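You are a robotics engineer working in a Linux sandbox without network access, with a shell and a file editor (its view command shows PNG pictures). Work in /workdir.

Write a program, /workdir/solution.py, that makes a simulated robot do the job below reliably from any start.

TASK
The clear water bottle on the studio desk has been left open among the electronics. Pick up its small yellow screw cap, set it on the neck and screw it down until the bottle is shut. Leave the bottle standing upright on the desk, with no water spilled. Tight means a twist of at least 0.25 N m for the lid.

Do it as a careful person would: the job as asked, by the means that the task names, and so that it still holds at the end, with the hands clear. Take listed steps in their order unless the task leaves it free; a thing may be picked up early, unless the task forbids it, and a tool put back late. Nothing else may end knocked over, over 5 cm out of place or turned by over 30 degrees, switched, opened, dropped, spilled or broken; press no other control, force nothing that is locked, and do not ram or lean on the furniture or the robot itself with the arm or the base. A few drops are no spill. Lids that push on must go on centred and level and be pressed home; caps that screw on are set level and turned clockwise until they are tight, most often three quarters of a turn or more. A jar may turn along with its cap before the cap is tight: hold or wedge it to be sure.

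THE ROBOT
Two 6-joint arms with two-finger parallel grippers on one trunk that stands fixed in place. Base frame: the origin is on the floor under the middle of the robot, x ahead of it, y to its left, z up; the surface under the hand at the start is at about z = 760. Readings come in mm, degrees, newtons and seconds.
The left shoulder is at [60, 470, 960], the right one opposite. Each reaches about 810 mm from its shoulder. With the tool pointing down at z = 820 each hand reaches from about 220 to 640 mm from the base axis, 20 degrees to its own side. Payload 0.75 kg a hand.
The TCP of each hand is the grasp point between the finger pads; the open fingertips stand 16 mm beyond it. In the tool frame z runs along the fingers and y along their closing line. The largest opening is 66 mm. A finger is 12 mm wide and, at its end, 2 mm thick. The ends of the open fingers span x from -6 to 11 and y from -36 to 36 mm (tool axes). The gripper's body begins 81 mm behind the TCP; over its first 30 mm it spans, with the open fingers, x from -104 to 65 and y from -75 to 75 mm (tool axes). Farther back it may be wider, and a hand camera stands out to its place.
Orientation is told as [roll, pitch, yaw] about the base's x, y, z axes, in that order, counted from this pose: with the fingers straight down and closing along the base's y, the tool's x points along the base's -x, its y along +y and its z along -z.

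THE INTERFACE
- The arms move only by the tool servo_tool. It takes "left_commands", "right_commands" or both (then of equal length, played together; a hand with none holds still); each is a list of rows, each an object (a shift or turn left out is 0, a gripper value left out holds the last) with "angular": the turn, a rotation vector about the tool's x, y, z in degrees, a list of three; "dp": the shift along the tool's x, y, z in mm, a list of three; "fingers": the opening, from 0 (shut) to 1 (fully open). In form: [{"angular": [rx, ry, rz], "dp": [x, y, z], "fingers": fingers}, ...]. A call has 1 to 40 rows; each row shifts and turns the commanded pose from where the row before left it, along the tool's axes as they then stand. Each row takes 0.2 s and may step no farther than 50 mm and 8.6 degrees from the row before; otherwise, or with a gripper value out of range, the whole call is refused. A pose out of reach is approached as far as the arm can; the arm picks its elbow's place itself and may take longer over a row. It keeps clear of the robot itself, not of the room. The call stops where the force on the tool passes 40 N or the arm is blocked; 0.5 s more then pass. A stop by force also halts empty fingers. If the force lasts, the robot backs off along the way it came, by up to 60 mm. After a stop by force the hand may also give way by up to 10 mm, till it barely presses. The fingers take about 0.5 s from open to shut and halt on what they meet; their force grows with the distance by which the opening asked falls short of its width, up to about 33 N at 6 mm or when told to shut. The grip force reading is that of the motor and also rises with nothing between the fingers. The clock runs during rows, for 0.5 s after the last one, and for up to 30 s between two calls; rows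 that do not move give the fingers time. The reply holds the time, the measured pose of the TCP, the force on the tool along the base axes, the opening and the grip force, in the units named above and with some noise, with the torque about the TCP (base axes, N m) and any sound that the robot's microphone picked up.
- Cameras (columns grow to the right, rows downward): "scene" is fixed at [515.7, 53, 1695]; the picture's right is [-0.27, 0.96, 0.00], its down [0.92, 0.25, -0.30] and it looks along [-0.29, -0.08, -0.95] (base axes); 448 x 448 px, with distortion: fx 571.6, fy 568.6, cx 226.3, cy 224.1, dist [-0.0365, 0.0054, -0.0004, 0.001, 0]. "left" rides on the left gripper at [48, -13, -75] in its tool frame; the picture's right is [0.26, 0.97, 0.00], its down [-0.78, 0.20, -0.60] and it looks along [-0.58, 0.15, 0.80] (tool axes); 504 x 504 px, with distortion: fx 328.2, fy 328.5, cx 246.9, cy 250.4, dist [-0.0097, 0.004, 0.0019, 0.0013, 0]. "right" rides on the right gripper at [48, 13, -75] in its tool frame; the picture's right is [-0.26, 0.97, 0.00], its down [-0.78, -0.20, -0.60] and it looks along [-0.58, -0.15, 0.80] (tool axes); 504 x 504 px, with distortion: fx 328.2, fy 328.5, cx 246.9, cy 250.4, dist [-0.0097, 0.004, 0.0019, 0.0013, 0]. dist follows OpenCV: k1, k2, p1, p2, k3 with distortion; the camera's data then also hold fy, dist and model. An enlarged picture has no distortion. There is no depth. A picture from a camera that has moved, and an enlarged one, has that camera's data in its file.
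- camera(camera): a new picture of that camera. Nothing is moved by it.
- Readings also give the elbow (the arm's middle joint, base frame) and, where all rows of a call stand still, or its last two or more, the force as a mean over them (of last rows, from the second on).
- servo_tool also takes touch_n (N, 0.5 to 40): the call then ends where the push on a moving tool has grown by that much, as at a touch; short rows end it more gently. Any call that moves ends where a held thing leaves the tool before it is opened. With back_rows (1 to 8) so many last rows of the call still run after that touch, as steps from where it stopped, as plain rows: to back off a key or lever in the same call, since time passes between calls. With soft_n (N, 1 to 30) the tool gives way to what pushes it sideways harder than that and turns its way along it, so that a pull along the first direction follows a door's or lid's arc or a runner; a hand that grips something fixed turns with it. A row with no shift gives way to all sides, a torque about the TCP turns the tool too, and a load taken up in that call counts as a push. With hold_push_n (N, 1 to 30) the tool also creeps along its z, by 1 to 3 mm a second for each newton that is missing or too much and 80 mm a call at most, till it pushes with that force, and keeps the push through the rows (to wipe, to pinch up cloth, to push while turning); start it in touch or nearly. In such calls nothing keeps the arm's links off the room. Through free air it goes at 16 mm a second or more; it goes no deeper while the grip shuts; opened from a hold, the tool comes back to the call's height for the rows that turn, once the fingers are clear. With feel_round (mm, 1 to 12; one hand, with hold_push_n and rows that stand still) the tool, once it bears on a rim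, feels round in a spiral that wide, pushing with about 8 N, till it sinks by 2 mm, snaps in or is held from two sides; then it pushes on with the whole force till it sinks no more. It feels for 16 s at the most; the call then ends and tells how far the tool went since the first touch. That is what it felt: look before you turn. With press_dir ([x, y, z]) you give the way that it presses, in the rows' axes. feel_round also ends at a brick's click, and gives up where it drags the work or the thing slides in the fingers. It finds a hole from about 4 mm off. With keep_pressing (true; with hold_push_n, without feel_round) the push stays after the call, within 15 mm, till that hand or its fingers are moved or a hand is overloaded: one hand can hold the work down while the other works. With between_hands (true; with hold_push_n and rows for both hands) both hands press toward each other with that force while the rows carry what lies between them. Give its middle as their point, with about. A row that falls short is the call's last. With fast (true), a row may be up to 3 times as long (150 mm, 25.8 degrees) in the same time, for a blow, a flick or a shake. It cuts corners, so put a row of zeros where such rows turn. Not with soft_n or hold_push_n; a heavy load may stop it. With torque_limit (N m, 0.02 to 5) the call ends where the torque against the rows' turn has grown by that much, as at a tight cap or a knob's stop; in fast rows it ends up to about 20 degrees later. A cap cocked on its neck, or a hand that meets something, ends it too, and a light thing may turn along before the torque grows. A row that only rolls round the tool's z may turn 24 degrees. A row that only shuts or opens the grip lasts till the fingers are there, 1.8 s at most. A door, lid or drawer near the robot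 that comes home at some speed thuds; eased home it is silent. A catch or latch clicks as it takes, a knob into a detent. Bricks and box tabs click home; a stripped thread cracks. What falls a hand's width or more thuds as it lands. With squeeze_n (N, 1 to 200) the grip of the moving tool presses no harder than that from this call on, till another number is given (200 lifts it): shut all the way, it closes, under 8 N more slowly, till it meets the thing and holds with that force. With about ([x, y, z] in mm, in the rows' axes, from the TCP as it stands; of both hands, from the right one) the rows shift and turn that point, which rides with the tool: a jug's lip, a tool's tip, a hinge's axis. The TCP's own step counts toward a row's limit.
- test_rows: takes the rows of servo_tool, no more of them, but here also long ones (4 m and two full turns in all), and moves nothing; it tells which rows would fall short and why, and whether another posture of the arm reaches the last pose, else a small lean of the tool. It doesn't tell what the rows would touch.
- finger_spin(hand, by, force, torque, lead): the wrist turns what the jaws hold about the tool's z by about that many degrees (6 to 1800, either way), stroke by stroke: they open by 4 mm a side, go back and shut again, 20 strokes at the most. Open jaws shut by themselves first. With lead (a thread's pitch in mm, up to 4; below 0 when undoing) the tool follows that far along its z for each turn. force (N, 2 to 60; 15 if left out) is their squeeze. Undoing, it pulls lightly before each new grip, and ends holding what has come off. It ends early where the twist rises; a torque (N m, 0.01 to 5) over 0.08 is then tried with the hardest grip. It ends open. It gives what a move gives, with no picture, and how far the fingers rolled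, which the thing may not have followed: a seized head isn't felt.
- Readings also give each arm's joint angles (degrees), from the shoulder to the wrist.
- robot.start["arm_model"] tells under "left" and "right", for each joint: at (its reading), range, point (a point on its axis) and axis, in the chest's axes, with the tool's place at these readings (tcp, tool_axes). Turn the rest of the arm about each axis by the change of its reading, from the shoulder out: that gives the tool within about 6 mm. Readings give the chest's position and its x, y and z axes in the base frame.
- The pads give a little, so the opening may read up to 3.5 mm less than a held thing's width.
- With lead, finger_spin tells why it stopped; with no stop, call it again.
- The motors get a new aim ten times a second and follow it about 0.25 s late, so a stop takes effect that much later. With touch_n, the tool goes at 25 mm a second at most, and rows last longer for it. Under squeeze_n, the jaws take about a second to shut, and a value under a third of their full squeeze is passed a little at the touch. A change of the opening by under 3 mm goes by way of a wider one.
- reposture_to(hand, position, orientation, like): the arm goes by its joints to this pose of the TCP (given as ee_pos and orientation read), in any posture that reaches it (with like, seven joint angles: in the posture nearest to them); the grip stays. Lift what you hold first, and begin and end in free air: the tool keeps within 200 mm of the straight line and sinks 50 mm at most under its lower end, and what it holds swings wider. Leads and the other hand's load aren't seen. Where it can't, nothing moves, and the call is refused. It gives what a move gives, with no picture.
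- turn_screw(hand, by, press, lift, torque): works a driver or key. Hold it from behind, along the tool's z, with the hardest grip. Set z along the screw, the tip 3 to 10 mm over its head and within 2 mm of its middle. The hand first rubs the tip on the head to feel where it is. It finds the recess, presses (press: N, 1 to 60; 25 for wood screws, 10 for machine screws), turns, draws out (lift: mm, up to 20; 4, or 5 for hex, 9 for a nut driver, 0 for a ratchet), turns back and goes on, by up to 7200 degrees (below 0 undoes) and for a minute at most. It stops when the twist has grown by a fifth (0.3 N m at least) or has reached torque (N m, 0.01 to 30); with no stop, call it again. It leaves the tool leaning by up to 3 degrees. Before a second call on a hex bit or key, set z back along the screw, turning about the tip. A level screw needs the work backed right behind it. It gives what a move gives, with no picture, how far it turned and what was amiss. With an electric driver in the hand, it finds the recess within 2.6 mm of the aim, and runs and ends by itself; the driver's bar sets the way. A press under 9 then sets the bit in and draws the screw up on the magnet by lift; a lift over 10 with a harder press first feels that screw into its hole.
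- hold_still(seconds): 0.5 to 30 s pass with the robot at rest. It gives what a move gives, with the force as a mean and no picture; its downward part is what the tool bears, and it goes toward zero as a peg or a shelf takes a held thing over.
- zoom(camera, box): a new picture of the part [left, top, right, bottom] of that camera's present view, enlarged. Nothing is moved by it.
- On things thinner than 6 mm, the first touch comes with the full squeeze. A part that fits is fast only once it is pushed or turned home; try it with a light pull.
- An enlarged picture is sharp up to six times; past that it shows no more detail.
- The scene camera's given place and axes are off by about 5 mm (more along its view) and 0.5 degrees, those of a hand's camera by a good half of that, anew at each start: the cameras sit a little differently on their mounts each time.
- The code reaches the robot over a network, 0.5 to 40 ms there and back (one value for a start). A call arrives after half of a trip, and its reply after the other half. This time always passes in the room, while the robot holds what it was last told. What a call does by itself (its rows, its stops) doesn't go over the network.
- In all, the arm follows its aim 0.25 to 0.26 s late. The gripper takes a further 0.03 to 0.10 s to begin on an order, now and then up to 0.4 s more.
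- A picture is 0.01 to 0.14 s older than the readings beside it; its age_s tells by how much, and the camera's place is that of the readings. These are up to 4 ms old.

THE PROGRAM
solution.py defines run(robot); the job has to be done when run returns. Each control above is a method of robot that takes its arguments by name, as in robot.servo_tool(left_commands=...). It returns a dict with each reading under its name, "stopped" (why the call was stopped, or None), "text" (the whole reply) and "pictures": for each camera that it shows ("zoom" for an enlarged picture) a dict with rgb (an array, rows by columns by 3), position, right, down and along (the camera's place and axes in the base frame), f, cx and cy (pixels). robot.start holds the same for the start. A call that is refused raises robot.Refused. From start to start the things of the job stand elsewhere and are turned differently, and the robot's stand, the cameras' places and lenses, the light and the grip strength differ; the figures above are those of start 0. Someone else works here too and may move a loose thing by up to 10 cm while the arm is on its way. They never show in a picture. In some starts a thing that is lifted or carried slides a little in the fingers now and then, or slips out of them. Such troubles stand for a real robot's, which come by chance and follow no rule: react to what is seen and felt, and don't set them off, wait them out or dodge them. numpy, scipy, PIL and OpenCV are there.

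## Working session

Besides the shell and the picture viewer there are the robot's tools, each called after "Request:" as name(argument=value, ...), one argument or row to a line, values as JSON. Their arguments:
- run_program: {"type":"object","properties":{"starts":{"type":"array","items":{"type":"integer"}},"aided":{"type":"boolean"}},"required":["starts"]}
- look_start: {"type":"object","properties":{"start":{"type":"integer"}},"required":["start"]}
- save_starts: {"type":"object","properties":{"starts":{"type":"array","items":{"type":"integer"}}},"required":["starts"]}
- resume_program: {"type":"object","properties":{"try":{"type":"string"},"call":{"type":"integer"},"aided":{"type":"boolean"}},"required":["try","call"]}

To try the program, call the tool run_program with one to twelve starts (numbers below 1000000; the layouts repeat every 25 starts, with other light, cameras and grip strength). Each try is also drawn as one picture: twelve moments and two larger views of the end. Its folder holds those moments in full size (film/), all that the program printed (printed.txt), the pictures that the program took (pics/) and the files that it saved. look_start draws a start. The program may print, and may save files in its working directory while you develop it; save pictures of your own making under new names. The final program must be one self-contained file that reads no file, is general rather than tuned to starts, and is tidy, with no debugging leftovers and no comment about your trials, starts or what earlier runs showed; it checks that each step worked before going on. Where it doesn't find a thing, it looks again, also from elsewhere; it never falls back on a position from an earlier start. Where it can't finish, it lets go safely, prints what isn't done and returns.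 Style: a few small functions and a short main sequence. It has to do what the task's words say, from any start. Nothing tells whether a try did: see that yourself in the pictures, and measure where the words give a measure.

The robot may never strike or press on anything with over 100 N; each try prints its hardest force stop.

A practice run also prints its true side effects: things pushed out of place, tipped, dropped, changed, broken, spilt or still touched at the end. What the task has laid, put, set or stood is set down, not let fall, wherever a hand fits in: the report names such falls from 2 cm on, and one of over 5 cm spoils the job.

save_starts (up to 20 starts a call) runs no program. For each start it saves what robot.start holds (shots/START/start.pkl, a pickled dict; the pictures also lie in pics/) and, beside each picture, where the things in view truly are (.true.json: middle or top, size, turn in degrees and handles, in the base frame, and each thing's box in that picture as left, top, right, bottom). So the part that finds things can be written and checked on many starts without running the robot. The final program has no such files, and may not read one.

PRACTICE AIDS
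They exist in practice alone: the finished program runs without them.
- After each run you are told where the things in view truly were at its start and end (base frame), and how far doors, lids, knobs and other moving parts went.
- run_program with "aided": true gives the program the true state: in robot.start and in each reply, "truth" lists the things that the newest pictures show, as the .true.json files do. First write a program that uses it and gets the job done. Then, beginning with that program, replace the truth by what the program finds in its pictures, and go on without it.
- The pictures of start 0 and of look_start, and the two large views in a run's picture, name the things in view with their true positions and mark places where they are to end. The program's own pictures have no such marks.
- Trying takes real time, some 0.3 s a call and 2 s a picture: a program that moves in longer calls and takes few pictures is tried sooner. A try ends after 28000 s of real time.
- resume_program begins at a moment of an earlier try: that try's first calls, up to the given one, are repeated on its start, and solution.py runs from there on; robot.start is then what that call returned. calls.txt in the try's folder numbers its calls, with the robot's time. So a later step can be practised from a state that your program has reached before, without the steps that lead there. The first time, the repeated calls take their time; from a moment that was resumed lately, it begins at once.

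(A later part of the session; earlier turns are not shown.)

Request:
run_program(
  starts=[100,101,102,103,104,105,106,107,108,109,110,111],
)

```text
start 100: the program ran to its end; ended at 179 s after 165 calls; force stops 0; side effects: none; picture: runs/023_start100/film.png
truly, at the start (base frame, mm): water bottle middle [461.0, 39.0, 866.0], turned 109.0 degrees; lid middle [340.0, -20.0, 766.0], turned -90.0 degrees
truly, at the end (base frame, mm): water bottle middle [416.0, -114.0, 866.0], turned 107.0 degrees; lid middle [416.0, -114.0, 970.0], turned -60.0 degrees; menu key middle [586.0, 28.0, 767.0], slid to -0.0 (shut 0.0, open 1.0); second control key middle [586.0, 3.0, 767.0], slid to -0.0 (shut 0.0, open 1.0); second alt key middle [586.0, 51.0, 767.0], slid to -0.0 (shut 0.0, open 1.0); left arrow key middle [587.0, -24.0, 767.0], slid to -0.0 (shut 0.0, open 1.0); down arrow key middle [587.0, -42.0, 767.0], slid to -0.0 (shut 0.0, open 1.0); keypad enter key middle [588.0, -138.0, 767.0], slid to -0.0 (shut 0.0, open 1.0); second shift key middle [604.0, 15.0, 767.0], slid to -0.0 (shut 0.0, open 1.0); right arrow key middle [587.0, -60.0, 767.0], slid to -0.0 (shut 0.0, open 1.0); slash key middle [604.0, 49.0, 767.0], slid to -0.0 (shut 0.0, open 1.0); keypad full-stop key middle [588.0, -119.0, 767.0], slid to -0.0 (shut 0.0, open 1.0); full-stop key middle [604.0, 67.0, 767.0], slid to -0.0 (shut 0.0, open 1.0); comma key middle [603.0, 86.0, 767.0], slid to -0.0 (shut 0.0, open 1.0); space bar middle [585.0, 126.0, 767.0], slid to -0.0 (shut 0.0, open 1.0); main click button middle [556.0, -367.0, 776.0], slid to -0.0 (shut 0.0, open 1.0)
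truly, parts that move: control key slides from 0 (shut) to 1 (open) mm: -0 at the start, -0 to -0 on the way, -0 at the end; fn key slides from 0 (shut) to 1 (open) mm: -0 at the start, -0 to -0 on the way, -0 at the end; alt key slides from 0 (shut) to 1 (open) mm: -0 at the start, -0 to -0 on the way, -0 at the end; shift key slides from 0 (shut) to 1 (open) mm: -0 at the start, -0 to -0 on the way, -0 at the end; letter z key slides from 0 (shut) to 1 (open) mm: -0 at the start, -0 to -0 on the way, -0 at the end; letter x key slides from 0 (shut) to 1 (open) mm: -0 at the start, -0 to -0 on the way, -0 at the end; caps key slides from 0 (shut) to 1 (open) mm: -0 at the start, -0 to -0 on the way, -0 at the end; letter c key slides from 0 (shut) to 1 (open) mm: -0 at the start, -0 to -0 on the way, -0 at the end
The bottle is shut and stands upright; the last twist read 0.50 N m.

start 101: the program ran to its end; ended at 223 s after 195 calls; force stops 0; side effects: none; picture: runs/023_start101/film.png
truly, at the start (base frame, mm): water bottle middle [354.0, 50.0, 866.0], turned 18.0 degrees; lid middle [340.0, -20.0, 766.0], turned -90.0 degrees; space bar middle [585.0, 126.0, 767.0], slid to -0.0 (shut 0.0, open 1.0); alt key middle [584.0, 201.0, 767.0], slid to -0.0 (shut 0.0, open 1.0); fn key middle [583.0, 224.0, 767.0], slid to -0.0 (shut 0.0, open 1.0); control key middle [583.0, 249.0, 767.0], slid to -0.0 (shut 0.0, open 1.0); letter v key middle [602.0, 158.0, 767.0], slid to -0.0 (shut 0.0, open 1.0); letter c key middle [602.0, 177.0, 767.0], slid to -0.0 (shut 0.0, open 1.0); letter b key middle [603.0, 140.0, 767.0], slid to -0.0 (shut 0.0, open 1.0); letter x key middle [602.0, 195.0, 767.0], slid to -0.0 (shut 0.0, open 1.0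); letter n key middle [603.0, 122.0, 767.0], slid to -0.0 (shut 0.0, open 1.0); second alt key middle [586.0, 51.0, 767.0], slid to -0.0 (shut 0.0, open 1.0); letter z key middle [602.0, 213.0, 767.0], slid to -0.0 (shut 0.0, open 1.0); letter m key middle [603.0, 104.0, 767.0], slid to -0.0 (shut 0.0, open 1.0); comma key middle [603.0, 86.0, 767.0], slid to -0.0 (shut 0.0, open 1.0); shift key middle [601.0, 243.0, 767.0], slid to -0.0 (shut 0.0, open 1.0)
truly, at the end (base frame, mm): water bottle middle [356.0, -81.0, 866.0], turned 7.0 degrees; lid middle [356.0, -81.0, 970.0], turned -1.0 degrees; keypad enter key middle [588.0, -138.0, 767.0], slid to -0.0 (shut 0.0, open 1.0); keypad full-stop key middle [588.0, -119.0, 767.0], slid to -0.0 (shut 0.0, open 1.0); keypad zero key middle [588.0, -92.0, 767.0], slid to -0.0 (shut 0.0, open 1.0); keypad tab key middle [606.0, -137.0, 767.0], slid to -0.0 (shut 0.0, open 1.0); keypad three key middle [606.0, -119.0, 767.0], slid to -0.0 (shut 0.0, open 1.0); right arrow key middle [587.0, -60.0, 767.0], slid to -0.0 (shut 0.0, open 1.0); keypad two key middle [606.0, -101.0, 767.0], slid to -0.0 (shut 0.0, open 1.0); keypad one key middle [606.0, -83.0, 767.0], slid to -0.0 (shut 0.0, open 1.0); main click button middle [556.0, -367.0, 776.0], slid to -0.0 (shut 0.0, open 1.0); down arrow key middle [587.0, -42.0, 767.0], slid to -0.0 (shut 0.0, open 1.0); keypad equals key middle [625.0, -137.0, 768.0], slid to -0.0 (shut 0.0, open 1.0); keypad six key middle [624.0, -119.0, 768.0], slid to -0.0 (shut 0.0, open 1.0); second alt key middle [586.0, 51.0, 767.0], slid to -0.0 (shut 0.0, open 1.0); menu key middle [586.0, 28.0, 767.0], slid to -0.0 (shut 0.0, open 1.0)
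truly, parts that move: space bar slides from 0 (shut) to 1 (open) mm: -0 at the start, -0 to -0 on the way, -0 at the end; alt key slides from 0 (shut) to 1 (open) mm: -0 at the start, -0 to -0 on the way, -0 at the end; fn key slides from 0 (shut) to 1 (open) mm: -0 at the start, -0 to -0 on the way, -0 at the end; control key slides from 0 (shut) to 1 (open) mm: -0 at the start, -0 to -0 on the way, -0 at the end; letter v key slides from 0 (shut) to 1 (open) mm: -0 at the start, -0 to -0 on the way, -0 at the end; letter c key slides from 0 (shut) to 1 (open) mm: -0 at the start, -0 to -0 on the way, -0 at the end; letter b key slides from 0 (shut) to 1 (open) mm: -0 at the start, -0 to -0 on the way, -0 at the end; letter x key slides from 0 (shut) to 1 (open) mm: -0 at the start, -0 to -0 on the way, -0 at the end
The bottle is shut and stands upright; the last twist read 0.50 N m.

start 102: the program ran to its end; ended at 146 s after 141 calls; force stops 0; side effects: none; picture: runs/023_start102/film.png
truly, at the start (base frame, mm): water bottle middle [365.0, 62.0, 866.0], turned 1.0 degrees; lid middle [440.0, -120.0, 766.0], turned -90.0 degrees
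truly, at the end (base frame, mm): water bottle middle [404.0, -118.0, 866.0], turned -2.0 degrees; lid middle [404.0, -118.0, 970.0], turned -5.0 degrees; keypad zero key middle [688.0, -192.0, 767.0], slid to -0.0 (shut 0.0, open 1.0); keypad full-stop key middle [688.0, -219.0, 767.0], slid to -0.0 (shut 0.0, open 1.0); keypad enter key middle [688.0, -238.0, 767.0], slid to -0.0 (shut 0.0, open 1.0); right arrow key middle [687.0, -160.0, 767.0], slid to -0.0 (shut 0.0, open 1.0); down arrow key middle [687.0, -142.0, 767.0], slid to -0.0 (shut 0.0, open 1.0); left arrow key middle [687.0, -124.0, 767.0], slid to -0.0 (shut 0.0, open 1.0); keypad two key middle [706.0, -201.0, 767.0], slid to -0.0 (shut 0.0, open 1.0); keypad three key middle [706.0, -219.0, 767.0], slid to -0.0 (shut 0.0, open 1.0); keypad one key middle [706.0, -183.0, 767.0], slid to -0.0 (shut 0.0, open 1.0); second control key middle [686.0, -97.0, 767.0], slid to -0.0 (shut 0.0, open 1.0); up arrow key middle [705.0, -142.0, 767.0], slid to -0.0 (shut 0.0, open 1.0); menu key middle [686.0, -72.0, 767.0], slid to -0.0 (shut 0.0, open 1.0); space bar middle [685.0, 26.0, 767.0], slid to -0.0 (shut 0.0, open 1.0); keypad five key middle [724.0, -201.0, 768.0], slid to -0.0 (shut 0.0, open 1.0)
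truly, parts that move: keypad zero key slides from 0 (shut) to 1 (open) mm: -0 at the start, -0 to -0 on the way, -0 at the end; right arrow key slides from 0 (shut) to 1 (open) mm: -0 at the start, -0 to -0 on the way, -0 at the end; keypad full-stop key slides from 0 (shut) to 1 (open) mm: -0 at the start, -0 to -0 on the way, -0 at the end; down arrow key slides from 0 (shut) to 1 (open) mm: -0 at the start, -0 to -0 on the way, -0 at the end; keypad enter key slides from 0 (shut) to 1 (open) mm: -0 at the start, -0 to -0 on the way, -0 at the end; left arrow key slides from 0 (shut) to 1 (open) mm: -0 at the start, -0 to -0 on the way, -0 at the end; second control key slides from 0 (shut) to 1 (open) mm: -0 at the start, -0 to -0 on the way, -0 at the end; keypad one key slides from 0 (shut) to 1 (open) mm: -0 at the start, -0 to -0 on the way, -0 at the end
The bottle is shut and stands upright; the last twist read 0.50 N m.

start 103: the program ran to its end; ended at 138 s after 127 calls; force stops 0; side effects: none; picture: runs/023_start103/film.png
truly, at the start (base frame, mm): water bottle middle [438.0, 72.0, 866.0], turned -157.0 degrees; lid middle [490.0, -170.0, 766.0], turned -90.0 degrees
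truly, at the end (base frame, mm): water bottle middle [425.0, -141.0, 866.0], turned -159.0 degrees; lid middle [425.0, -141.0, 970.0], turned 8.0 degrees; keypad zero key middle [738.0, -242.0, 767.0], slid to -0.0 (shut 0.0, open 1.0); right arrow key middle [737.0, -210.0, 767.0], slid to -0.0 (shut 0.0, open 1.0); down arrow key middle [737.0, -192.0, 767.0], slid to -0.0 (shut 0.0, open 1.0); left arrow key middle [737.0, -174.0, 767.0], slid to -0.0 (shut 0.0, open 1.0); second control key middle [736.0, -147.0, 767.0], slid to -0.0 (shut 0.0, open 1.0); menu key middle [736.0, -122.0, 767.0], slid to -0.0 (shut 0.0, open 1.0); up arrow key middle [755.0, -192.0, 767.0], slid to -0.0 (shut 0.0, open 1.0); second alt key middle [736.0, -99.0, 767.0], slid to -0.0 (shut 0.0, open 1.0); second shift key middle [754.0, -135.0, 767.0], slid to -0.0 (shut 0.0, open 1.0); space bar middle [735.0, -24.0, 767.0], slid to -0.0 (shut 0.0, open 1.0); alt key middle [733.0, 51.0, 767.0], slid to -0.0 (shut 0.0, open 1.0); slash key middle [754.0, -101.0, 767.0], slid to -0.0 (shut 0.0, open 1.0); fn key middle [733.0, 74.0, 767.0], slid to -0.0 (shut 0.0, open 1.0); enter key middle [772.0, -139.0, 768.0], slid to -0.0 (shut 0.0, open 1.0)
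truly, parts that move: down arrow key slides from 0 (shut) to 1 (open) mm: -0 at the start, -0 to -0 on the way, -0 at the end; left arrow key slides from 0 (shut) to 1 (open) mm: -0 at the start, -0 to -0 on the way, -0 at the end; right arrow key slides from 0 (shut) to 1 (open) mm: -0 at the start, -0 to -0 on the way, -0 at the end; second control key slides from 0 (shut) to 1 (open) mm: -0 at the start, -0 to -0 on the way, -0 at the end; keypad zero key slides from 0 (shut) to 1 (open) mm: -0 at the start, -0 to -0 on the way, -0 at the end; menu key slides from 0 (shut) to 1 (open) mm: -0 at the start, -0 to -0 on the way, -0 at the end; main click button slides from 0 (shut) to 1 (open) mm: -0 at the start, -0 to -0 on the way, -0 at the end; keypad enter key slides from 0 (shut) to 1 (open) mm: -0 at the start, -0 to -0 on the way, -0 at the end
The bottle is shut and stands upright; the last twist read 0.46 N m.

start 104: the program ran to its end; ended at 157 s after 154 calls; force stops 0; side effects: none; picture: runs/023_start104/film.png
truly, at the start (base frame, mm): water bottle middle [440.0, 47.0, 866.0], turned -19.0 degrees; lid middle [390.0, -70.0, 766.0], turned -90.0 degrees
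truly, at the end (base frame, mm): water bottle middle [419.0, -122.0, 866.0], turned -22.0 degrees; lid middle [419.0, -122.0, 970.0], turned 5.0 degrees; keypad enter key middle [638.0, -188.0, 767.0], slid to -0.0 (shut 0.0, open 1.0); keypad full-stop key middle [638.0, -169.0, 767.0], slid to -0.0 (shut 0.0, open 1.0); keypad zero key middle [638.0, -142.0, 767.0], slid to -0.0 (shut 0.0, open 1.0); keypad tab key middle [656.0, -187.0, 767.0], slid to -0.0 (shut 0.0, open 1.0); keypad three key middle [656.0, -169.0, 767.0], slid to -0.0 (shut 0.0, open 1.0); right arrow key middle [637.0, -110.0, 767.0], slid to -0.0 (shut 0.0, open 1.0); keypad two key middle [656.0, -151.0, 767.0], slid to -0.0 (shut 0.0, open 1.0); keypad one key middle [656.0, -133.0, 767.0], slid to -0.0 (shut 0.0, open 1.0); second alt key middle [636.0, 1.0, 767.0], slid to -0.0 (shut 0.0, open 1.0); menu key middle [636.0, -22.0, 767.0], slid to -0.0 (shut 0.0, open 1.0); keypad equals key middle [675.0, -187.0, 768.0], slid to -0.0 (shut 0.0, open 1.0); second control key middle [636.0, -47.0, 767.0], slid to -0.0 (shut 0.0, open 1.0); keypad six key middle [674.0, -169.0, 768.0], slid to -0.0 (shut 0.0, open 1.0); space bar middle [635.0, 76.0, 767.0], slid to -0.0 (shut 0.0, open 1.0)
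truly, parts that move: control key slides from 0 (shut) to 1 (open) mm: -0 at the start, -0 to -0 on the way, -0 at the end; keypad enter key slides from 0 (shut) to 1 (open) mm: -0 at the start, -0 to -0 on the way, -0 at the end; keypad full-stop key slides from 0 (shut) to 1 (open) mm: -0 at the start, -0 to -0 on the way, -0 at the end; keypad zero key slides from 0 (shut) to 1 (open) mm: -0 at the start, -0 to -0 on the way, -0 at the end; right arrow key slides from 0 (shut) to 1 (open) mm: -0 at the start, -0 to -0 on the way, -0 at the end; down arrow key slides from 0 (shut) to 1 (open) mm: -0 at the start, -0 to -0 on the way, -0 at the end; keypad tab key slides from 0 (shut) to 1 (open) mm: -0 at the start, -0 to -0 on the way, -0 at the end; keypad three key slides from 0 (shut) to 1 (open) mm: -0 at the start, -0 to -0 on the way, -0 at the end
The bottle is shut and stands upright; the last twist read 0.51 N m.

start 105: the program ran to its end; ended at 186 s after 189 calls; force stops 0; side effects: none; picture: runs/023_start105/film.png
truly, at the start (base frame, mm): water bottle middle [415.0, -27.0, 866.0], turned 80.0 degrees; lid middle [340.0, -70.0, 766.0], turned -90.0 degrees; space bar middle [585.0, 76.0, 767.0], slid to -0.0 (shut 0.0, open 1.0); alt key middle [584.0, 151.0, 767.0], slid to -0.0 (shut 0.0, open 1.0); right arrow key middle [587.0, -110.0, 767.0], slid to -0.0 (shut 0.0, open 1.0); down arrow key middle [587.0, -92.0, 767.0], slid to -0.0 (shut 0.0, open 1.0); keypad zero key middle [588.0, -142.0, 767.0], slid to -0.0 (shut 0.0, open 1.0); fn key middle [583.0, 174.0, 767.0], slid to -0.0 (shut 0.0, open 1.0); left arrow key middle [587.0, -74.0, 767.0], slid to -0.0 (shut 0.0, open 1.0); keypad full-stop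 key middle [588.0, -169.0, 767.0], slid to -0.0 (shut 0.0, open 1.0)
truly, at the end (base frame, mm): water bottle middle [409.0, -122.0, 866.0], turned 58.0 degrees; lid middle [409.0, -122.0, 970.0], turned -14.0 degrees; keypad enter key middle [588.0, -188.0, 767.0], slid to -0.0 (shut 0.0, open 1.0); keypad full-stop key middle [588.0, -169.0, 767.0], slid to -0.0 (shut 0.0, open 1.0); keypad zero key middle [588.0, -142.0, 767.0], slid to -0.0 (shut 0.0, open 1.0); keypad tab key middle [606.0, -187.0, 767.0], slid to -0.0 (shut 0.0, open 1.0); keypad three key middle [606.0, -169.0, 767.0], slid to -0.0 (shut 0.0, open 1.0); keypad two key middle [606.0, -151.0, 767.0], slid to -0.0 (shut 0.0, open 1.0); right arrow key middle [587.0, -110.0, 767.0], slid to -0.0 (shut 0.0, open 1.0); second alt key middle [586.0, 1.0, 767.0], slid to -0.0 (shut 0.0, open 1.0); menu key middle [586.0, -22.0, 767.0], slid to -0.0 (shut 0.0, open 1.0); keypad one key middle [606.0, -133.0, 767.0], slid to -0.0 (shut 0.0, open 1.0); keypad equals key middle [625.0, -187.0, 768.0], slid to -0.0 (shut 0.0, open 1.0); second control key middle [586.0, -47.0, 767.0], slid to -0.0 (shut 0.0, open 1.0); keypad six key middle [624.0, -169.0, 768.0], slid to -0.0 (shut 0.0, open 1.0); down arrow key middle [587.0, -92.0, 767.0], slid to -0.0 (shut 0.0, open 1.0)
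truly, parts that move: space bar slides from 0 (shut) to 1 (open) mm: -0 at the start, -0 to -0 on the way, -0 at the end; alt key slides from 0 (shut) to 1 (open) mm: -0 at the start, -0 to -0 on the way, -0 at the end; right arrow key slides from 0 (shut) to 1 (open) mm: -0 at the start, -0 to -0 on the way, -0 at the end; down arrow key slides from 0 (shut) to 1 (open) mm: -0 at the start, -0 to -0 on the way, -0 at the end; keypad zero key slides from 0 (shut) to 1 (open) mm: -0 at the start, -0 to -0 on the way, -0 at the end; fn key slides from 0 (shut) to 1 (open) mm: -0 at the start, -0 to -0 on the way, -0 at the end; left arrow key slides from 0 (shut) to 1 (open) mm: -0 at the start, -0 to -0 on the way, -0 at the end; keypad full-stop key slides from 0 (shut) to 1 (open) mm: -0 at the start, -0 to -0 on the way, -0 at the end
The bottle is shut and stands upright; the last twist read 0.47 N m.

start 106: the program ran to its end; ended at 128 s after 115 calls; force stops 0; side effects: none; picture: runs/023_start106/film.png
truly, at the start (base frame, mm): water bottle middle [427.0, 29.0, 866.0], turned -151.0 degrees; lid middle [340.0, -120.0, 766.0], turned -90.0 degrees; right arrow key middle [587.0, -160.0, 767.0], slid to -0.0 (shut 0.0, open 1.0); keypad zero key middle [588.0, -192.0, 767.0], slid to -0.0 (shut 0.0, open 1.0); down arrow key middle [587.0, -142.0, 767.0], slid to -0.0 (shut 0.0, open 1.0); left arrow key middle [587.0, -124.0, 767.0], slid to -0.0 (shut 0.0, open 1.0); keypad full-stop key middle [588.0, -219.0, 767.0], slid to -0.0 (shut 0.0, open 1.0); keypad enter key middle [588.0, -237.0, 767.0], slid to -0.0 (shut 0.0, open 1.0); second control key middle [586.0, -96.0, 767.0], slid to -0.0 (shut 0.0, open 1.0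); alt key middle [583.0, 101.0, 767.0], slid to -0.0 (shut 0.0, open 1.0); fn key middle [583.0, 124.0, 767.0], slid to -0.0 (shut 0.0, open 1.0); control key middle [583.0, 149.0, 767.0], slid to -0.0 (shut 0.0, open 1.0); menu key middle [586.0, -71.0, 767.0], slid to -0.0 (shut 0.0, open 1.0); keypad one key middle [606.0, -183.0, 767.0], slid to -0.0 (shut 0.0, open 1.0); up arrow key middle [605.0, -142.0, 767.0], slid to -0.0 (shut 0.0, open 1.0)
truly, at the end (base frame, mm): water bottle middle [410.0, -111.0, 866.0], turned -155.0 degrees; lid middle [410.0, -111.0, 970.0], turned 0.0 degrees; keypad zero key middle [588.0, -192.0, 767.0], slid to -0.0 (shut 0.0, open 1.0); keypad full-stop key middle [588.0, -219.0, 767.0], slid to -0.0 (shut 0.0, open 1.0); keypad enter key middle [588.0, -237.0, 767.0], slid to -0.0 (shut 0.0, open 1.0); right arrow key middle [587.0, -160.0, 767.0], slid to -0.0 (shut 0.0, open 1.0); down arrow key middle [587.0, -142.0, 767.0], slid to -0.0 (shut 0.0, open 1.0); keypad two key middle [606.0, -201.0, 767.0], slid to -0.0 (shut 0.0, open 1.0); keypad three key middle [606.0, -219.0, 767.0], slid to -0.0 (shut 0.0, open 1.0); left arrow key middle [587.0, -124.0, 767.0], slid to -0.0 (shut 0.0, open 1.0); keypad one key middle [606.0, -183.0, 767.0], slid to -0.0 (shut 0.0, open 1.0); keypad tab key middle [606.0, -237.0, 767.0], slid to -0.0 (shut 0.0, open 1.0); up arrow key middle [605.0, -142.0, 767.0], slid to -0.0 (shut 0.0, open 1.0); keypad five key middle [624.0, -201.0, 768.0], slid to -0.0 (shut 0.0, open 1.0); keypad six key middle [624.0, -219.0, 768.0], slid to -0.0 (shut 0.0, open 1.0); keypad four key middle [624.0, -182.0, 768.0], slid to -0.0 (shut 0.0, open 1.0)
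truly, parts that move: right arrow key slides from 0 (shut) to 1 (open) mm: -0 at the start, -0 to -0 on the way, -0 at the end; keypad zero key slides from 0 (shut) to 1 (open) mm: -0 at the start, -0 to -0 on the way, -0 at the end; down arrow key slides from 0 (shut) to 1 (open) mm: -0 at the start, -0 to -0 on the way, -0 at the end; left arrow key slides from 0 (shut) to 1 (open) mm: -0 at the start, -0 to -0 on the way, -0 at the end; keypad full-stop key slides from 0 (shut) to 1 (open) mm: -0 at the start, -0 to -0 on the way, -0 at the end; keypad enter key slides from 0 (shut) to 1 (open) mm: -0 at the start, -0 to -0 on the way, -0 at the end; second control key slides from 0 (shut) to 1 (open) mm: -0 at the start, -0 to -0 on the way, -0 at the end; alt key slides from 0 (shut) to 1 (open) mm: -0 at the start, -0 to -0 on the way, -0 at the end
The bottle is shut and stands upright; the last twist read 0.48 N m.

start 107: the program ran to its end; ended at 139 s after 125 calls; force stops 0; side effects: none; picture: runs/023_start107/film.png
truly, at the start (base frame, mm): water bottle middle [448.0, 29.0, 866.0], turned 30.0 degrees; lid middle [490.0, -170.0, 766.0], turned -90.0 degrees
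truly, at the end (base frame, mm): water bottle middle [439.0, -155.0, 866.0], turned 31.0 degrees; lid middle [439.0, -155.0, 970.0], turned 6.0 degrees; keypad zero key middle [738.0, -242.0, 767.0], slid to -0.0 (shut 0.0, open 1.0); keypad full-stop key middle [738.0, -269.0, 767.0], slid to -0.0 (shut 0.0, open 1.0); right arrow key middle [737.0, -210.0, 767.0], slid to -0.0 (shut 0.0, open 1.0); keypad enter key middle [738.0, -288.0, 767.0], slid to -0.0 (shut 0.0, open 1.0); down arrow key middle [737.0, -192.0, 767.0], slid to -0.0 (shut 0.0, open 1.0); left arrow key middle [737.0, -174.0, 767.0], slid to -0.0 (shut 0.0, open 1.0); second control key middle [736.0, -147.0, 767.0], slid to -0.0 (shut 0.0, open 1.0); keypad two key middle [756.0, -251.0, 767.0], slid to -0.0 (shut 0.0, open 1.0); keypad one key middle [756.0, -233.0, 767.0], slid to -0.0 (shut 0.0, open 1.0); keypad three key middle [756.0, -269.0, 767.0], slid to -0.0 (shut 0.0, open 1.0); keypad tab key middle [756.0, -287.0, 767.0], slid to -0.0 (shut 0.0, open 1.0); up arrow key middle [755.0, -192.0, 767.0], slid to -0.0 (shut 0.0, open 1.0); menu key middle [736.0, -122.0, 767.0], slid to -0.0 (shut 0.0, open 1.0); second alt key middle [736.0, -99.0, 767.0], slid to -0.0 (shut 0.0, open 1.0)
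truly, parts that move: down arrow key slides from 0 (shut) to 1 (open) mm: -0 at the start, -0 to -0 on the way, -0 at the end; left arrow key slides from 0 (shut) to 1 (open) mm: -0 at the start, -0 to -0 on the way, -0 at the end; right arrow key slides from 0 (shut) to 1 (open) mm: -0 at the start, -0 to -0 on the way, -0 at the end; second control key slides from 0 (shut) to 1 (open) mm: -0 at the start, -0 to -0 on the way, -0 at the end; keypad zero key slides from 0 (shut) to 1 (open) mm: -0 at the start, -0 to -0 on the way, -0 at the end; menu key slides from 0 (shut) to 1 (open) mm: -0 at the start, -0 to -0 on the way, -0 at the end; main click button slides from 0 (shut) to 1 (open) mm: -0 at the start, -0 to -0 on the way, -0 at the end; keypad enter key slides from 0 (shut) to 1 (open) mm: -0 at the start, -0 to -0 on the way, -0 at the end
The bottle is shut and stands upright; the last twist read 0.52 N m.

start 108: the program ran to its end; ended at 268 s after 261 calls; force stops 0; side effects: none; picture: runs/023_start108/film.png
truly, at the start (base frame, mm): water bottle middle [367.0, 44.0, 866.0], turned -7.0 degrees; lid middle [440.0, -120.0, 766.0], turned -90.0 degrees
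truly, at the end (base frame, mm): water bottle middle [416.0, -112.0, 866.0], turned -6.0 degrees; main click button middle [656.0, -467.0, 776.0], slid to -0.0 (shut 0.0, open 1.0); space bar middle [685.0, 26.0, 767.0], slid to -0.0 (shut 0.0, open 1.0); second alt key middle [686.0, -49.0, 767.0], slid to -0.0 (shut 0.0, open 1.0); alt key middle [683.0, 101.0, 767.0], slid to -0.0 (shut 0.0, open 1.0); menu key middle [686.0, -72.0, 767.0], slid to -0.0 (shut 0.0, open 1.0); letter n key middle [703.0, 22.0, 767.0], slid to -0.0 (shut 0.0, open 1.0); letter m key middle [703.0, 4.0, 767.0], slid to -0.0 (shut 0.0, open 1.0); letter b key middle [703.0, 40.0, 767.0], slid to -0.0 (shut 0.0, open 1.0); fn key middle [683.0, 124.0, 767.0], slid to -0.0 (shut 0.0, open 1.0); comma key middle [703.0, -14.0, 767.0], slid to -0.0 (shut 0.0, open 1.0); letter v key middle [702.0, 58.0, 767.0], slid to -0.0 (shut 0.0, open 1.0); full-stop key middle [704.0, -33.0, 767.0], slid to -0.0 (shut 0.0, open 1.0); letter c key middle [702.0, 77.0, 767.0], slid to -0.0 (shut 0.0, open 1.0); slash key middle [704.0, -51.0, 767.0], slid to -0.0 (shut 0.0, open 1.0); letter x key middle [702.0, 95.0, 767.0], slid to -0.0 (shut 0.0, open 1.0)
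truly, parts that move: keypad zero key slides from 0 (shut) to 1 (open) mm: -0 at the start, -0 to -0 on the way, -0 at the end; right arrow key slides from 0 (shut) to 1 (open) mm: -0 at the start, -0 to -0 on the way, -0 at the end; keypad full-stop key slides from 0 (shut) to 1 (open) mm: -0 at the start, -0 to -0 on the way, -0 at the end; down arrow key slides from 0 (shut) to 1 (open) mm: -0 at the start, -0 to -0 on the way, -0 at the end; keypad enter key slides from 0 (shut) to 1 (open) mm: -0 at the start, -0 to -0 on the way, -0 at the end; left arrow key slides from 0 (shut) to 1 (open) mm: -0 at the start, -0 to -0 on the way, -0 at the end; second control key slides from 0 (shut) to 1 (open) mm: -0 at the start, -0 to -0 on the way, -0 at the end; keypad one key slides from 0 (shut) to 1 (open) mm: -0 at the start, -0 to -0 on the way, -0 at the end
Starting over: the right hand lost sight of the capped neck.
Starting over: the cap lies out of the right arm's reach.
Starting over: the cap lies out of the right arm's reach.
Starting over: the cap lies out of the right arm's reach.
Starting over: the cap lies out of the right arm's reach.
Not done: the cap is not on the bottle.

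start 109: the program ran to its end; ended at 137 s after 120 calls; force stops 0; side effects: none; picture: runs/023_start109/film.png
truly, at the start (base frame, mm): water bottle middle [481.0, 73.0, 866.0], turned -16.0 degrees; headphone lead middle [335.0, 742.0, 765.0]; lid middle [340.0, -120.0, 766.0], turned -90.0 degrees; wired headphones middle [567.0, 760.0, 794.0], turned -90.0 degrees; sticky notes middle [250.0, 560.0, 765.0], turned -78.0 degrees; headphone plug middle [451.0, 560.0, 767.0], turned -90.0 degrees; desk microphone head middle [716.0, 845.0, 932.0], turned to -0.0 degrees (shut -20.0, open 20.0); second control key middle [586.0, -96.0, 767.0], slid to -0.0 (shut 0.0, open 1.0); menu key middle [586.0, -71.0, 767.0], slid to -0.0 (shut 0.0, open 1.0); left arrow key middle [587.0, -124.0, 767.0], slid to -0.0 (shut 0.0, open 1.0); second alt key middle [586.0, -49.0, 767.0], slid to -0.0 (shut 0.0, open 1.0); down arrow key middle [587.0, -142.0, 767.0], slid to -0.0 (shut 0.0, open 1.0)
truly, at the end (base frame, mm): water bottle middle [399.0, -109.0, 866.0], turned -25.0 degrees; lid middle [399.0, -109.0, 970.0], turned 2.0 degrees; keypad zero key middle [588.0, -192.0, 767.0], slid to -0.0 (shut 0.0, open 1.0); keypad full-stop key middle [588.0, -219.0, 767.0], slid to -0.0 (shut 0.0, open 1.0); keypad enter key middle [588.0, -237.0, 767.0], slid to -0.0 (shut 0.0, open 1.0); right arrow key middle [587.0, -160.0, 767.0], slid to -0.0 (shut 0.0, open 1.0); down arrow key middle [587.0, -142.0, 767.0], slid to -0.0 (shut 0.0, open 1.0); keypad two key middle [606.0, -201.0, 767.0], slid to -0.0 (shut 0.0, open 1.0); keypad three key middle [606.0, -219.0, 767.0], slid to -0.0 (shut 0.0, open 1.0); left arrow key middle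 [587.0, -124.0, 767.0], slid to -0.0 (shut 0.0, open 1.0); keypad one key middle [606.0, -183.0, 767.0], slid to -0.0 (shut 0.0, open 1.0); keypad tab key middle [606.0, -237.0, 767.0], slid to -0.0 (shut 0.0, open 1.0); space bar middle [585.0, 26.0, 767.0], slid to -0.0 (shut 0.0, open 1.0); up arrow key middle [605.0, -142.0, 767.0], slid to -0.0 (shut 0.0, open 1.0); second control key middle [586.0, -96.0, 767.0], slid to -0.0 (shut 0.0, open 1.0); keypad five key middle [624.0, -201.0, 768.0], slid to -0.0 (shut 0.0, open 1.0)
truly, parts that move: desk microphone head turns from -20 (shut) to 20 (open) degrees: -0 at the start, -0 to -0 on the way, -0 at the end; second control key slides from 0 (shut) to 1 (open) mm: -0 at the start, -0 to -0 on the way, -0 at the end; menu key slides from 0 (shut) to 1 (open) mm: -0 at the start, -0 to -0 on the way, -0 at the end; left arrow key slides from 0 (shut) to 1 (open) mm: -0 at the start, -0 to -0 on the way, -0 at the end; second alt key slides from 0 (shut) to 1 (open) mm: -0 at the start, -0 to -0 on the way, -0 at the end; down arrow key slides from 0 (shut) to 1 (open) mm: -0 at the start, -0 to -0 on the way, -0 at the end; control key slides from 0 (shut) to 1 (open) mm: -0 at the start, -0 to -0 on the way, -0 at the end; fn key slides from 0 (shut) to 1 (open) mm: -0 at the start, -0 to -0 on the way, -0 at the end
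The bottle is shut and stands upright; the last twist read 0.48 N m.

start 110: the program ran to its end; ended at 164 s after 151 calls; force stops 0; side effects: none; picture: runs/023_start110/film.png
truly, at the start (base frame, mm): water bottle middle [402.0, 42.0, 866.0], turned 163.0 degrees; lid middle [490.0, -70.0, 766.0], turned -90.0 degrees
truly, at the end (base frame, mm): water bottle middle [426.0, -117.0, 866.0], turned 160.0 degrees; lid middle [426.0, -117.0, 970.0], turned 3.0 degrees; keypad enter key middle [738.0, -188.0, 767.0], slid to -0.0 (shut 0.0, open 1.0); keypad full-stop key middle [738.0, -169.0, 767.0], slid to -0.0 (shut 0.0, open 1.0); keypad zero key middle [738.0, -142.0, 767.0], slid to -0.0 (shut 0.0, open 1.0); right arrow key middle [737.0, -110.0, 767.0], slid to -0.0 (shut 0.0, open 1.0); keypad tab key middle [756.0, -187.0, 767.0], slid to -0.0 (shut 0.0, open 1.0); second alt key middle [736.0, 1.0, 767.0], slid to -0.0 (shut 0.0, open 1.0); keypad three key middle [756.0, -169.0, 767.0], slid to -0.0 (shut 0.0, open 1.0); menu key middle [736.0, -22.0, 767.0], slid to -0.0 (shut 0.0, open 1.0); down arrow key middle [737.0, -92.0, 767.0], slid to -0.0 (shut 0.0, open 1.0); keypad two key middle [756.0, -151.0, 767.0], slid to -0.0 (shut 0.0, open 1.0); space bar middle [735.0, 76.0, 767.0], slid to -0.0 (shut 0.0, open 1.0); second control key middle [736.0, -47.0, 767.0], slid to -0.0 (shut 0.0, open 1.0); keypad one key middle [756.0, -133.0, 767.0], slid to -0.0 (shut 0.0, open 1.0); full-stop key middle [754.0, 17.0, 767.0], slid to -0.0 (shut 0.0, open 1.0)
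truly, parts that move: keypad enter key slides from 0 (shut) to 1 (open) mm: -0 at the start, -0 to -0 on the way, -0 at the end; keypad full-stop key slides from 0 (shut) to 1 (open) mm: -0 at the start, -0 to -0 on the way, -0 at the end; keypad zero key slides from 0 (shut) to 1 (open) mm: -0 at the start, -0 to -0 on the way, -0 at the end; right arrow key slides from 0 (shut) to 1 (open) mm: -0 at the start, -0 to -0 on the way, -0 at the end; main click button slides from 0 (shut) to 1 (open) mm: -0 at the start, -0 to -0 on the way, -0 at the end; menu click button slides from 0 (shut) to 1 (open) mm: -0 at the start, -0 to -0 on the way, -0 at the end; alt key slides from 0 (shut) to 1 (open) mm: -0 at the start, -0 to -0 on the way, -0 at the end; fn key slides from 0 (shut) to 1 (open) mm: -0 at the start, -0 to -0 on the way, -0 at the end
The bottle is shut and stands upright; the last twist read 0.46 N m.

start 111: the program ran to its end; ended at 177 s after 167 calls; force stops 0; side effects: none; picture: runs/023_start111/film.png
truly, at the start (base frame, mm): water bottle middle [415.0, 24.0, 866.0], turned -18.0 degrees; lid middle [340.0, -20.0, 766.0], turned -90.0 degrees; space bar middle [585.0, 126.0, 767.0], slid to -0.0 (shut 0.0, open 1.0)
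truly, at the end (base frame, mm): water bottle middle [406.0, -117.0, 866.0], turned -16.0 degrees; lid middle [406.0, -117.0, 970.0], turned 8.0 degrees; keypad enter key middle [588.0, -138.0, 767.0], slid to -0.0 (shut 0.0, open 1.0); keypad full-stop key middle [588.0, -119.0, 767.0], slid to -0.0 (shut 0.0, open 1.0); second control key middle [586.0, 3.0, 767.0], slid to -0.0 (shut 0.0, open 1.0); menu key middle [586.0, 28.0, 767.0], slid to -0.0 (shut 0.0, open 1.0); second alt key middle [586.0, 51.0, 767.0], slid to -0.0 (shut 0.0, open 1.0); left arrow key middle [587.0, -24.0, 767.0], slid to -0.0 (shut 0.0, open 1.0); main click button middle [556.0, -367.0, 776.0], slid to -0.0 (shut 0.0, open 1.0); keypad tab key middle [606.0, -137.0, 767.0], slid to -0.0 (shut 0.0, open 1.0); down arrow key middle [587.0, -42.0, 767.0], slid to -0.0 (shut 0.0, open 1.0); keypad zero key middle [588.0, -92.0, 767.0], slid to -0.0 (shut 0.0, open 1.0); keypad three key middle [606.0, -119.0, 767.0], slid to -0.0 (shut 0.0, open 1.0); right arrow key middle [587.0, -60.0, 767.0], slid to -0.0 (shut 0.0, open 1.0); second shift key middle [604.0, 15.0, 767.0], slid to -0.0 (shut 0.0, open 1.0); slash key middle [604.0, 49.0, 767.0], slid to -0.0 (shut 0.0, open 1.0)
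truly, parts that move: space bar slides from 0 (shut) to 1 (open) mm: -0 at the start, -0 to -0 on the way, -0 at the end; control key slides from 0 (shut) to 1 (open) mm: -0 at the start, -0 to -0 on the way, -0 at the end; fn key slides from 0 (shut) to 1 (open) mm: -0 at the start, -0 to -0 on the way, -0 at the end; alt key slides from 0 (shut) to 1 (open) mm: -0 at the start, -0 to -0 on the way, -0 at the end; shift key slides from 0 (shut) to 1 (open) mm: -0 at the start, -0 to -0 on the way, -0 at the end; letter z key slides from 0 (shut) to 1 (open) mm: -0 at the start, -0 to -0 on the way, -0 at the end; letter x key slides from 0 (shut) to 1 (open) mm: -0 at the start, -0 to -0 on the way, -0 at the end; caps key slides from 0 (shut) to 1 (open) mm: -0 at the start, -0 to -0 on the way, -0 at the end
The bottle is shut and stands upright; the last twist read 0.45 N m.
```

View /workdir/runs/023_start108/film.png

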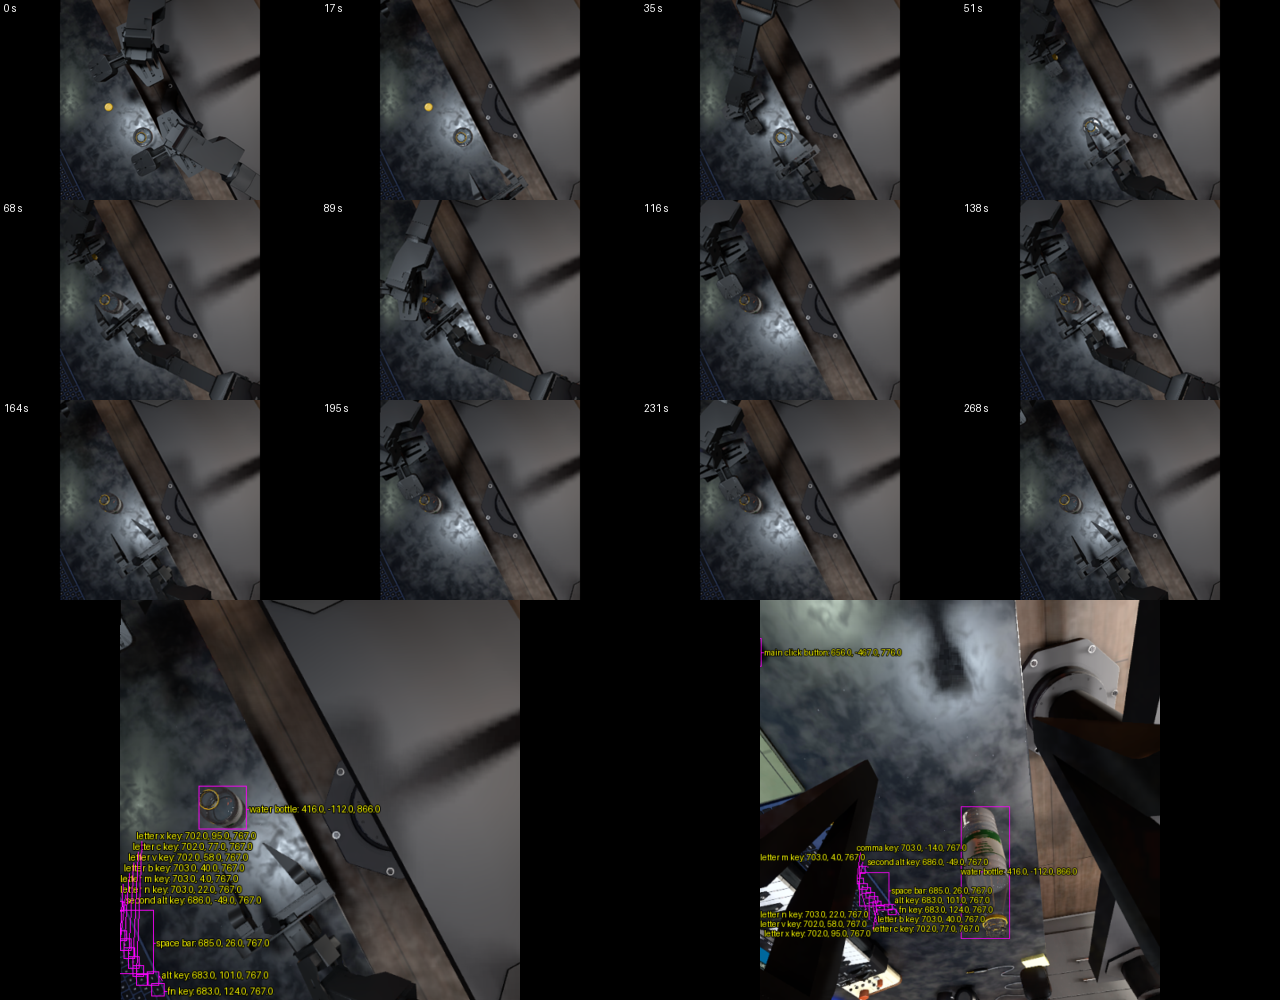

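```bash
cd /workdir; ls runs/023_start108 runs/023_start108/film; ls runs/023_start108/pics | tr '\n' ' '; echo; cut -c1-200 runs/023_start108/calls.txt | sed -n 60,150p
```

```text
runs/023_start108:
calls.txt
film
film.png
pics
printed.txt
solution.py

runs/023_start108/film:
00_0s.png
01_17s.png
02_35s.png
03_51s.png
04_68s.png
05_89s.png
06_116s.png
07_138s.png
08_164s.png
09_195s.png
10_231s.png
11_268s.png
000_left.json 000_left.png 000_right.json 000_right.png 000_scene.json 000_scene.png 005_zoom.json 005_zoom.png 006_zoom.json 006_zoom.png 009_zoom.json 009_zoom.png 010_zoom.json 010_zoom.png 011_zoom.json 011_zoom.png 012_zoom.json 012_zoom.png 013_zoom.json 013_zoom.png 017_zoom.json 017_zoom.png 020_zoom.json 020_zoom.png 022_zoom.json 022_zoom.png 027_zoom.json 027_zoom.png 028_zoom.json 028_zoom.png 031_zoom.json 031_zoom.png 034_zoom.json 034_zoom.png 037_zoom.json 037_zoom.png 040_zoom.json 040_zoom.png 048_zoom.json 048_zoom.png 052_zoom.json 052_zoom.png 054_zoom.json 054_zoom.png 060_zoom.json 060_zoom.png 062_zoom.json 062_zoom.png 065_zoom.json 065_zoom.png 067_zoom.json 067_zoom.png 069_zoom.json 069_zoom.png 071_zoom.json 071_zoom.png 073_zoom.json 073_zoom.png 076_zoom.json 076_zoom.png 084_zoom.json 084_zoom.png 093_zoom.json 093_zoom.png 094_zoom.json 094_zoom.png 099_zoom.json 099_zoom.png 100_zoom.json 100_zoom.png 114_zoom.json 114_zoom.png 127_zoom.json 127_zoom.png 128_zoom.json 128_zoom.png 129_zoom.json 129_zoom.png 130_zoom.json 130_zoom.png 131_zoom.json 131_zoom.png 134_zoom.json 134_zoom.png 135_zoom.json 135_zoom.png 136_zoom.json 136_zoom.png 137_zoom.json 137_zoom.png 138_zoom.json 138_zoom.png 139_zoom.json 139_zoom.png 140_zoom.json 140_zoom.png 144_zoom.json 144_zoom.png 146_zoom.json 146_zoom.png 149_zoom.json 149_zoom.png 153_zoom.json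 153_zoom.png 154_zoom.json 154_zoom.png 155_zoom.json 155_zoom.png 156_zoom.json 156_zoom.png 157_zoom.json 157_zoom.png 169_zoom.json 169_zoom.png 170_zoom.json 170_zoom.png 171_zoom.json 171_zoom.png 172_zoom.json 172_zoom.png 173_zoom.json 173_zoom.png 177_zoom.json 177_zoom.png 178_zoom.json 178_zoom.png 179_zoom.json 179_zoom.png 180_zoom.json 180_zoom.png 181_zoom.json 181_zoom.png 182_zoom.json 182_zoom.png 183_zoom.json 183_zoom.png 187_zoom.json 187_zoom.png 189_zoom.json 189_zoom.png 191_zoom.json 191_zoom.png 195_zoom.json 195_zoom.png 196_zoom.json 196_zoom.png 197_zoom.json 197_zoom.png 199_zoom.json 199_zoom.png 200_zoom.json 200_zoom.png 211_zoom.json 211_zoom.png 212_zoom.json 212_zoom.png 213_zoom.json 213_zoom.png 214_zoom.json 214_zoom.png 215_zoom.json 215_zoom.png 218_zoom.json 218_zoom.png 219_zoom.json 219_zoom.png 220_zoom.json 220_zoom.png 222_zoom.json 222_zoom.png 223_zoom.json 223_zoom.png 224_zoom.json 224_zoom.png 225_zoom.json 225_zoom.png 228_zoom.json 228_zoom.png 230_zoom.json 230_zoom.png 232_zoom.json 232_zoom.png 237_zoom.json 237_zoom.png 238_zoom.json 238_zoom.png 239_zoom.json 239_zoom.png 240_zoom.json 240_zoom.png 241_zoom.json 241_zoom.png 252_zoom.json 252_zoom.png 253_zoom.json 253_zoom.png 254_zoom.json 254_zoom.png 255_zoom.json 255_zoom.png 256_zoom.json 256_zoom.png 260_zoom.json 260_zoom.png 261_zoom.json 261_zoom.png 262_zoom.json 262_zoom.png 263_zoom.json 263_zoom.png 264_zoom.json 264_zoom.png 265_zoom.json 265_zoom.png 266_zoom.json 266_zoom.png 269_zoom.json 269_zoom.png 271_zoom.json 271_zoom.png 273_zoom.json 273_zoom.png 278_zoom.json 278_zoom.png 279_zoom.json 279_zoom.png 280_zoom.json 280_zoom.png 281_zoom.json 281_zoom.png 282_zoom.json 282_zoom.png 
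60 53.2 s zoom
61 54.4 s servo_tool
62 54.4 s zoom
63 55.6 s servo_tool
64 55.6 s zoom
65 56.8 s servo_tool
66 56.8 s zoom
67 58.0 s servo_tool
68 59.2 s servo_tool
69 60.3 s servo_tool
70 61.5 s servo_tool
71 62.6 s servo_tool
72 64.1 s servo_tool
73 64.2 s zoom
74 65.9 s servo_tool
75 66.6 s servo_tool
76 67.4 s servo_tool
77 68.1 s servo_tool
78 69.5 s servo_tool
79 71.6 s servo_tool
80 72.9 s servo_tool
81 73.0 s zoom
82 73.4 s zoom
83 75.6 s servo_tool
84 76.5 s servo_tool
85 77.2 s servo_tool
86 77.3 s zoom
87 77.7 s zoom
88 79.3 s servo_tool
89 80.5 s servo_tool
90 81.6 s servo_tool
91 82.8 s servo_tool
92 88.7 s servo_tool
93 90.6 s servo_tool
94 92.1 s servo_tool
95 95.1 s servo_tool
96 96.0 s servo_tool
97 96.7 s servo_tool
98 96.8 s zoom
99 98.3 s servo_tool
100 99.8 s servo_tool
101 102.2 s servo_tool
102 103.1 s servo_tool
103 104.5 s servo_tool
104 108.0 s servo_tool
105 111.3 s reposture_to
106 112.1 s servo_tool
107 115.6 s servo_tool
108 115.7 s zoom
109 115.9 s zoom
110 116.3 s zoom
111 116.6 s zoom
112 116.9 s zoom
113 118.2 s servo_tool
114 118.9 s servo_tool
115 118.9 s zoom
116 119.3 s zoom
117 119.8 s zoom
118 120.1 s zoom
119 120.3 s zoom
120 120.7 s zoom
121 120.9 s zoom
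122 123.3 s servo_tool
123 126.8 s reposture_to
124 126.9 s zoom
125 128.8 s servo_tool
126 128.8 s zoom
127 130.4 s servo_tool
128 130.4 s zoom
129 132.5 s servo_tool
130 133.2 s servo_tool
131 135.0 s servo_tool
132 135.0 s zoom
133 135.2 s zoom
134 135.6 s zoom
135 135.8 s zoom
136 136.1 s zoom
137 137.7 s servo_tool
138 139.2 s servo_tool
139 141.6 s servo_tool
140 143.3 s servo_tool
141 144.4 s servo_tool
142 147.8 s servo_tool
143 151.4 s reposture_to
144 152.1 s servo_tool
145 153.4 s servo_tool
146 153.5 s zoom
147 153.7 s zoom
148 154.0 s zoom
149 154.3 s zoom
150 154.5 s zoom
```

```bash
cd /workdir/runs/023_start108; python3 - <<'EOF'
from PIL import Image, ImageDraw
names=["pics/093_zoom.png","pics/094_zoom.png","pics/099_zoom.png","pics/100_zoom.png","pics/114_zoom.png","film/05_89s.png","pics/134_zoom.png","pics/135_zoom.png","pics/136_zoom.png","pics/137_zoom.png","pics/138_zoom.png","pics/139_zoom.png","pics/140_zoom.png", "pics/127_zoom.png", "pics/128_zoom.png"]
W=320
im=Image.new("RGB",(W*5,W*3))
for i,n in enumerate(names):
    t=Image.open(n).convert("RGB").resize((W,W)); ImageDraw.Draw(t).text((4,4),n,fill=(255,0,255)); im.paste(t,((i%5)*W,(i//5)*W))
im.save("/tmp/m108.png")
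EOF
cat printed.txt
```

```text
Starting over: the right hand lost sight of the capped neck.
Starting over: the cap lies out of the right arm's reach.
Starting over: the cap lies out of the right arm's reach.
Starting over: the cap lies out of the right arm's reach.
Starting over: the cap lies out of the right arm's reach.
Not done: the cap is not on the bottle.
```

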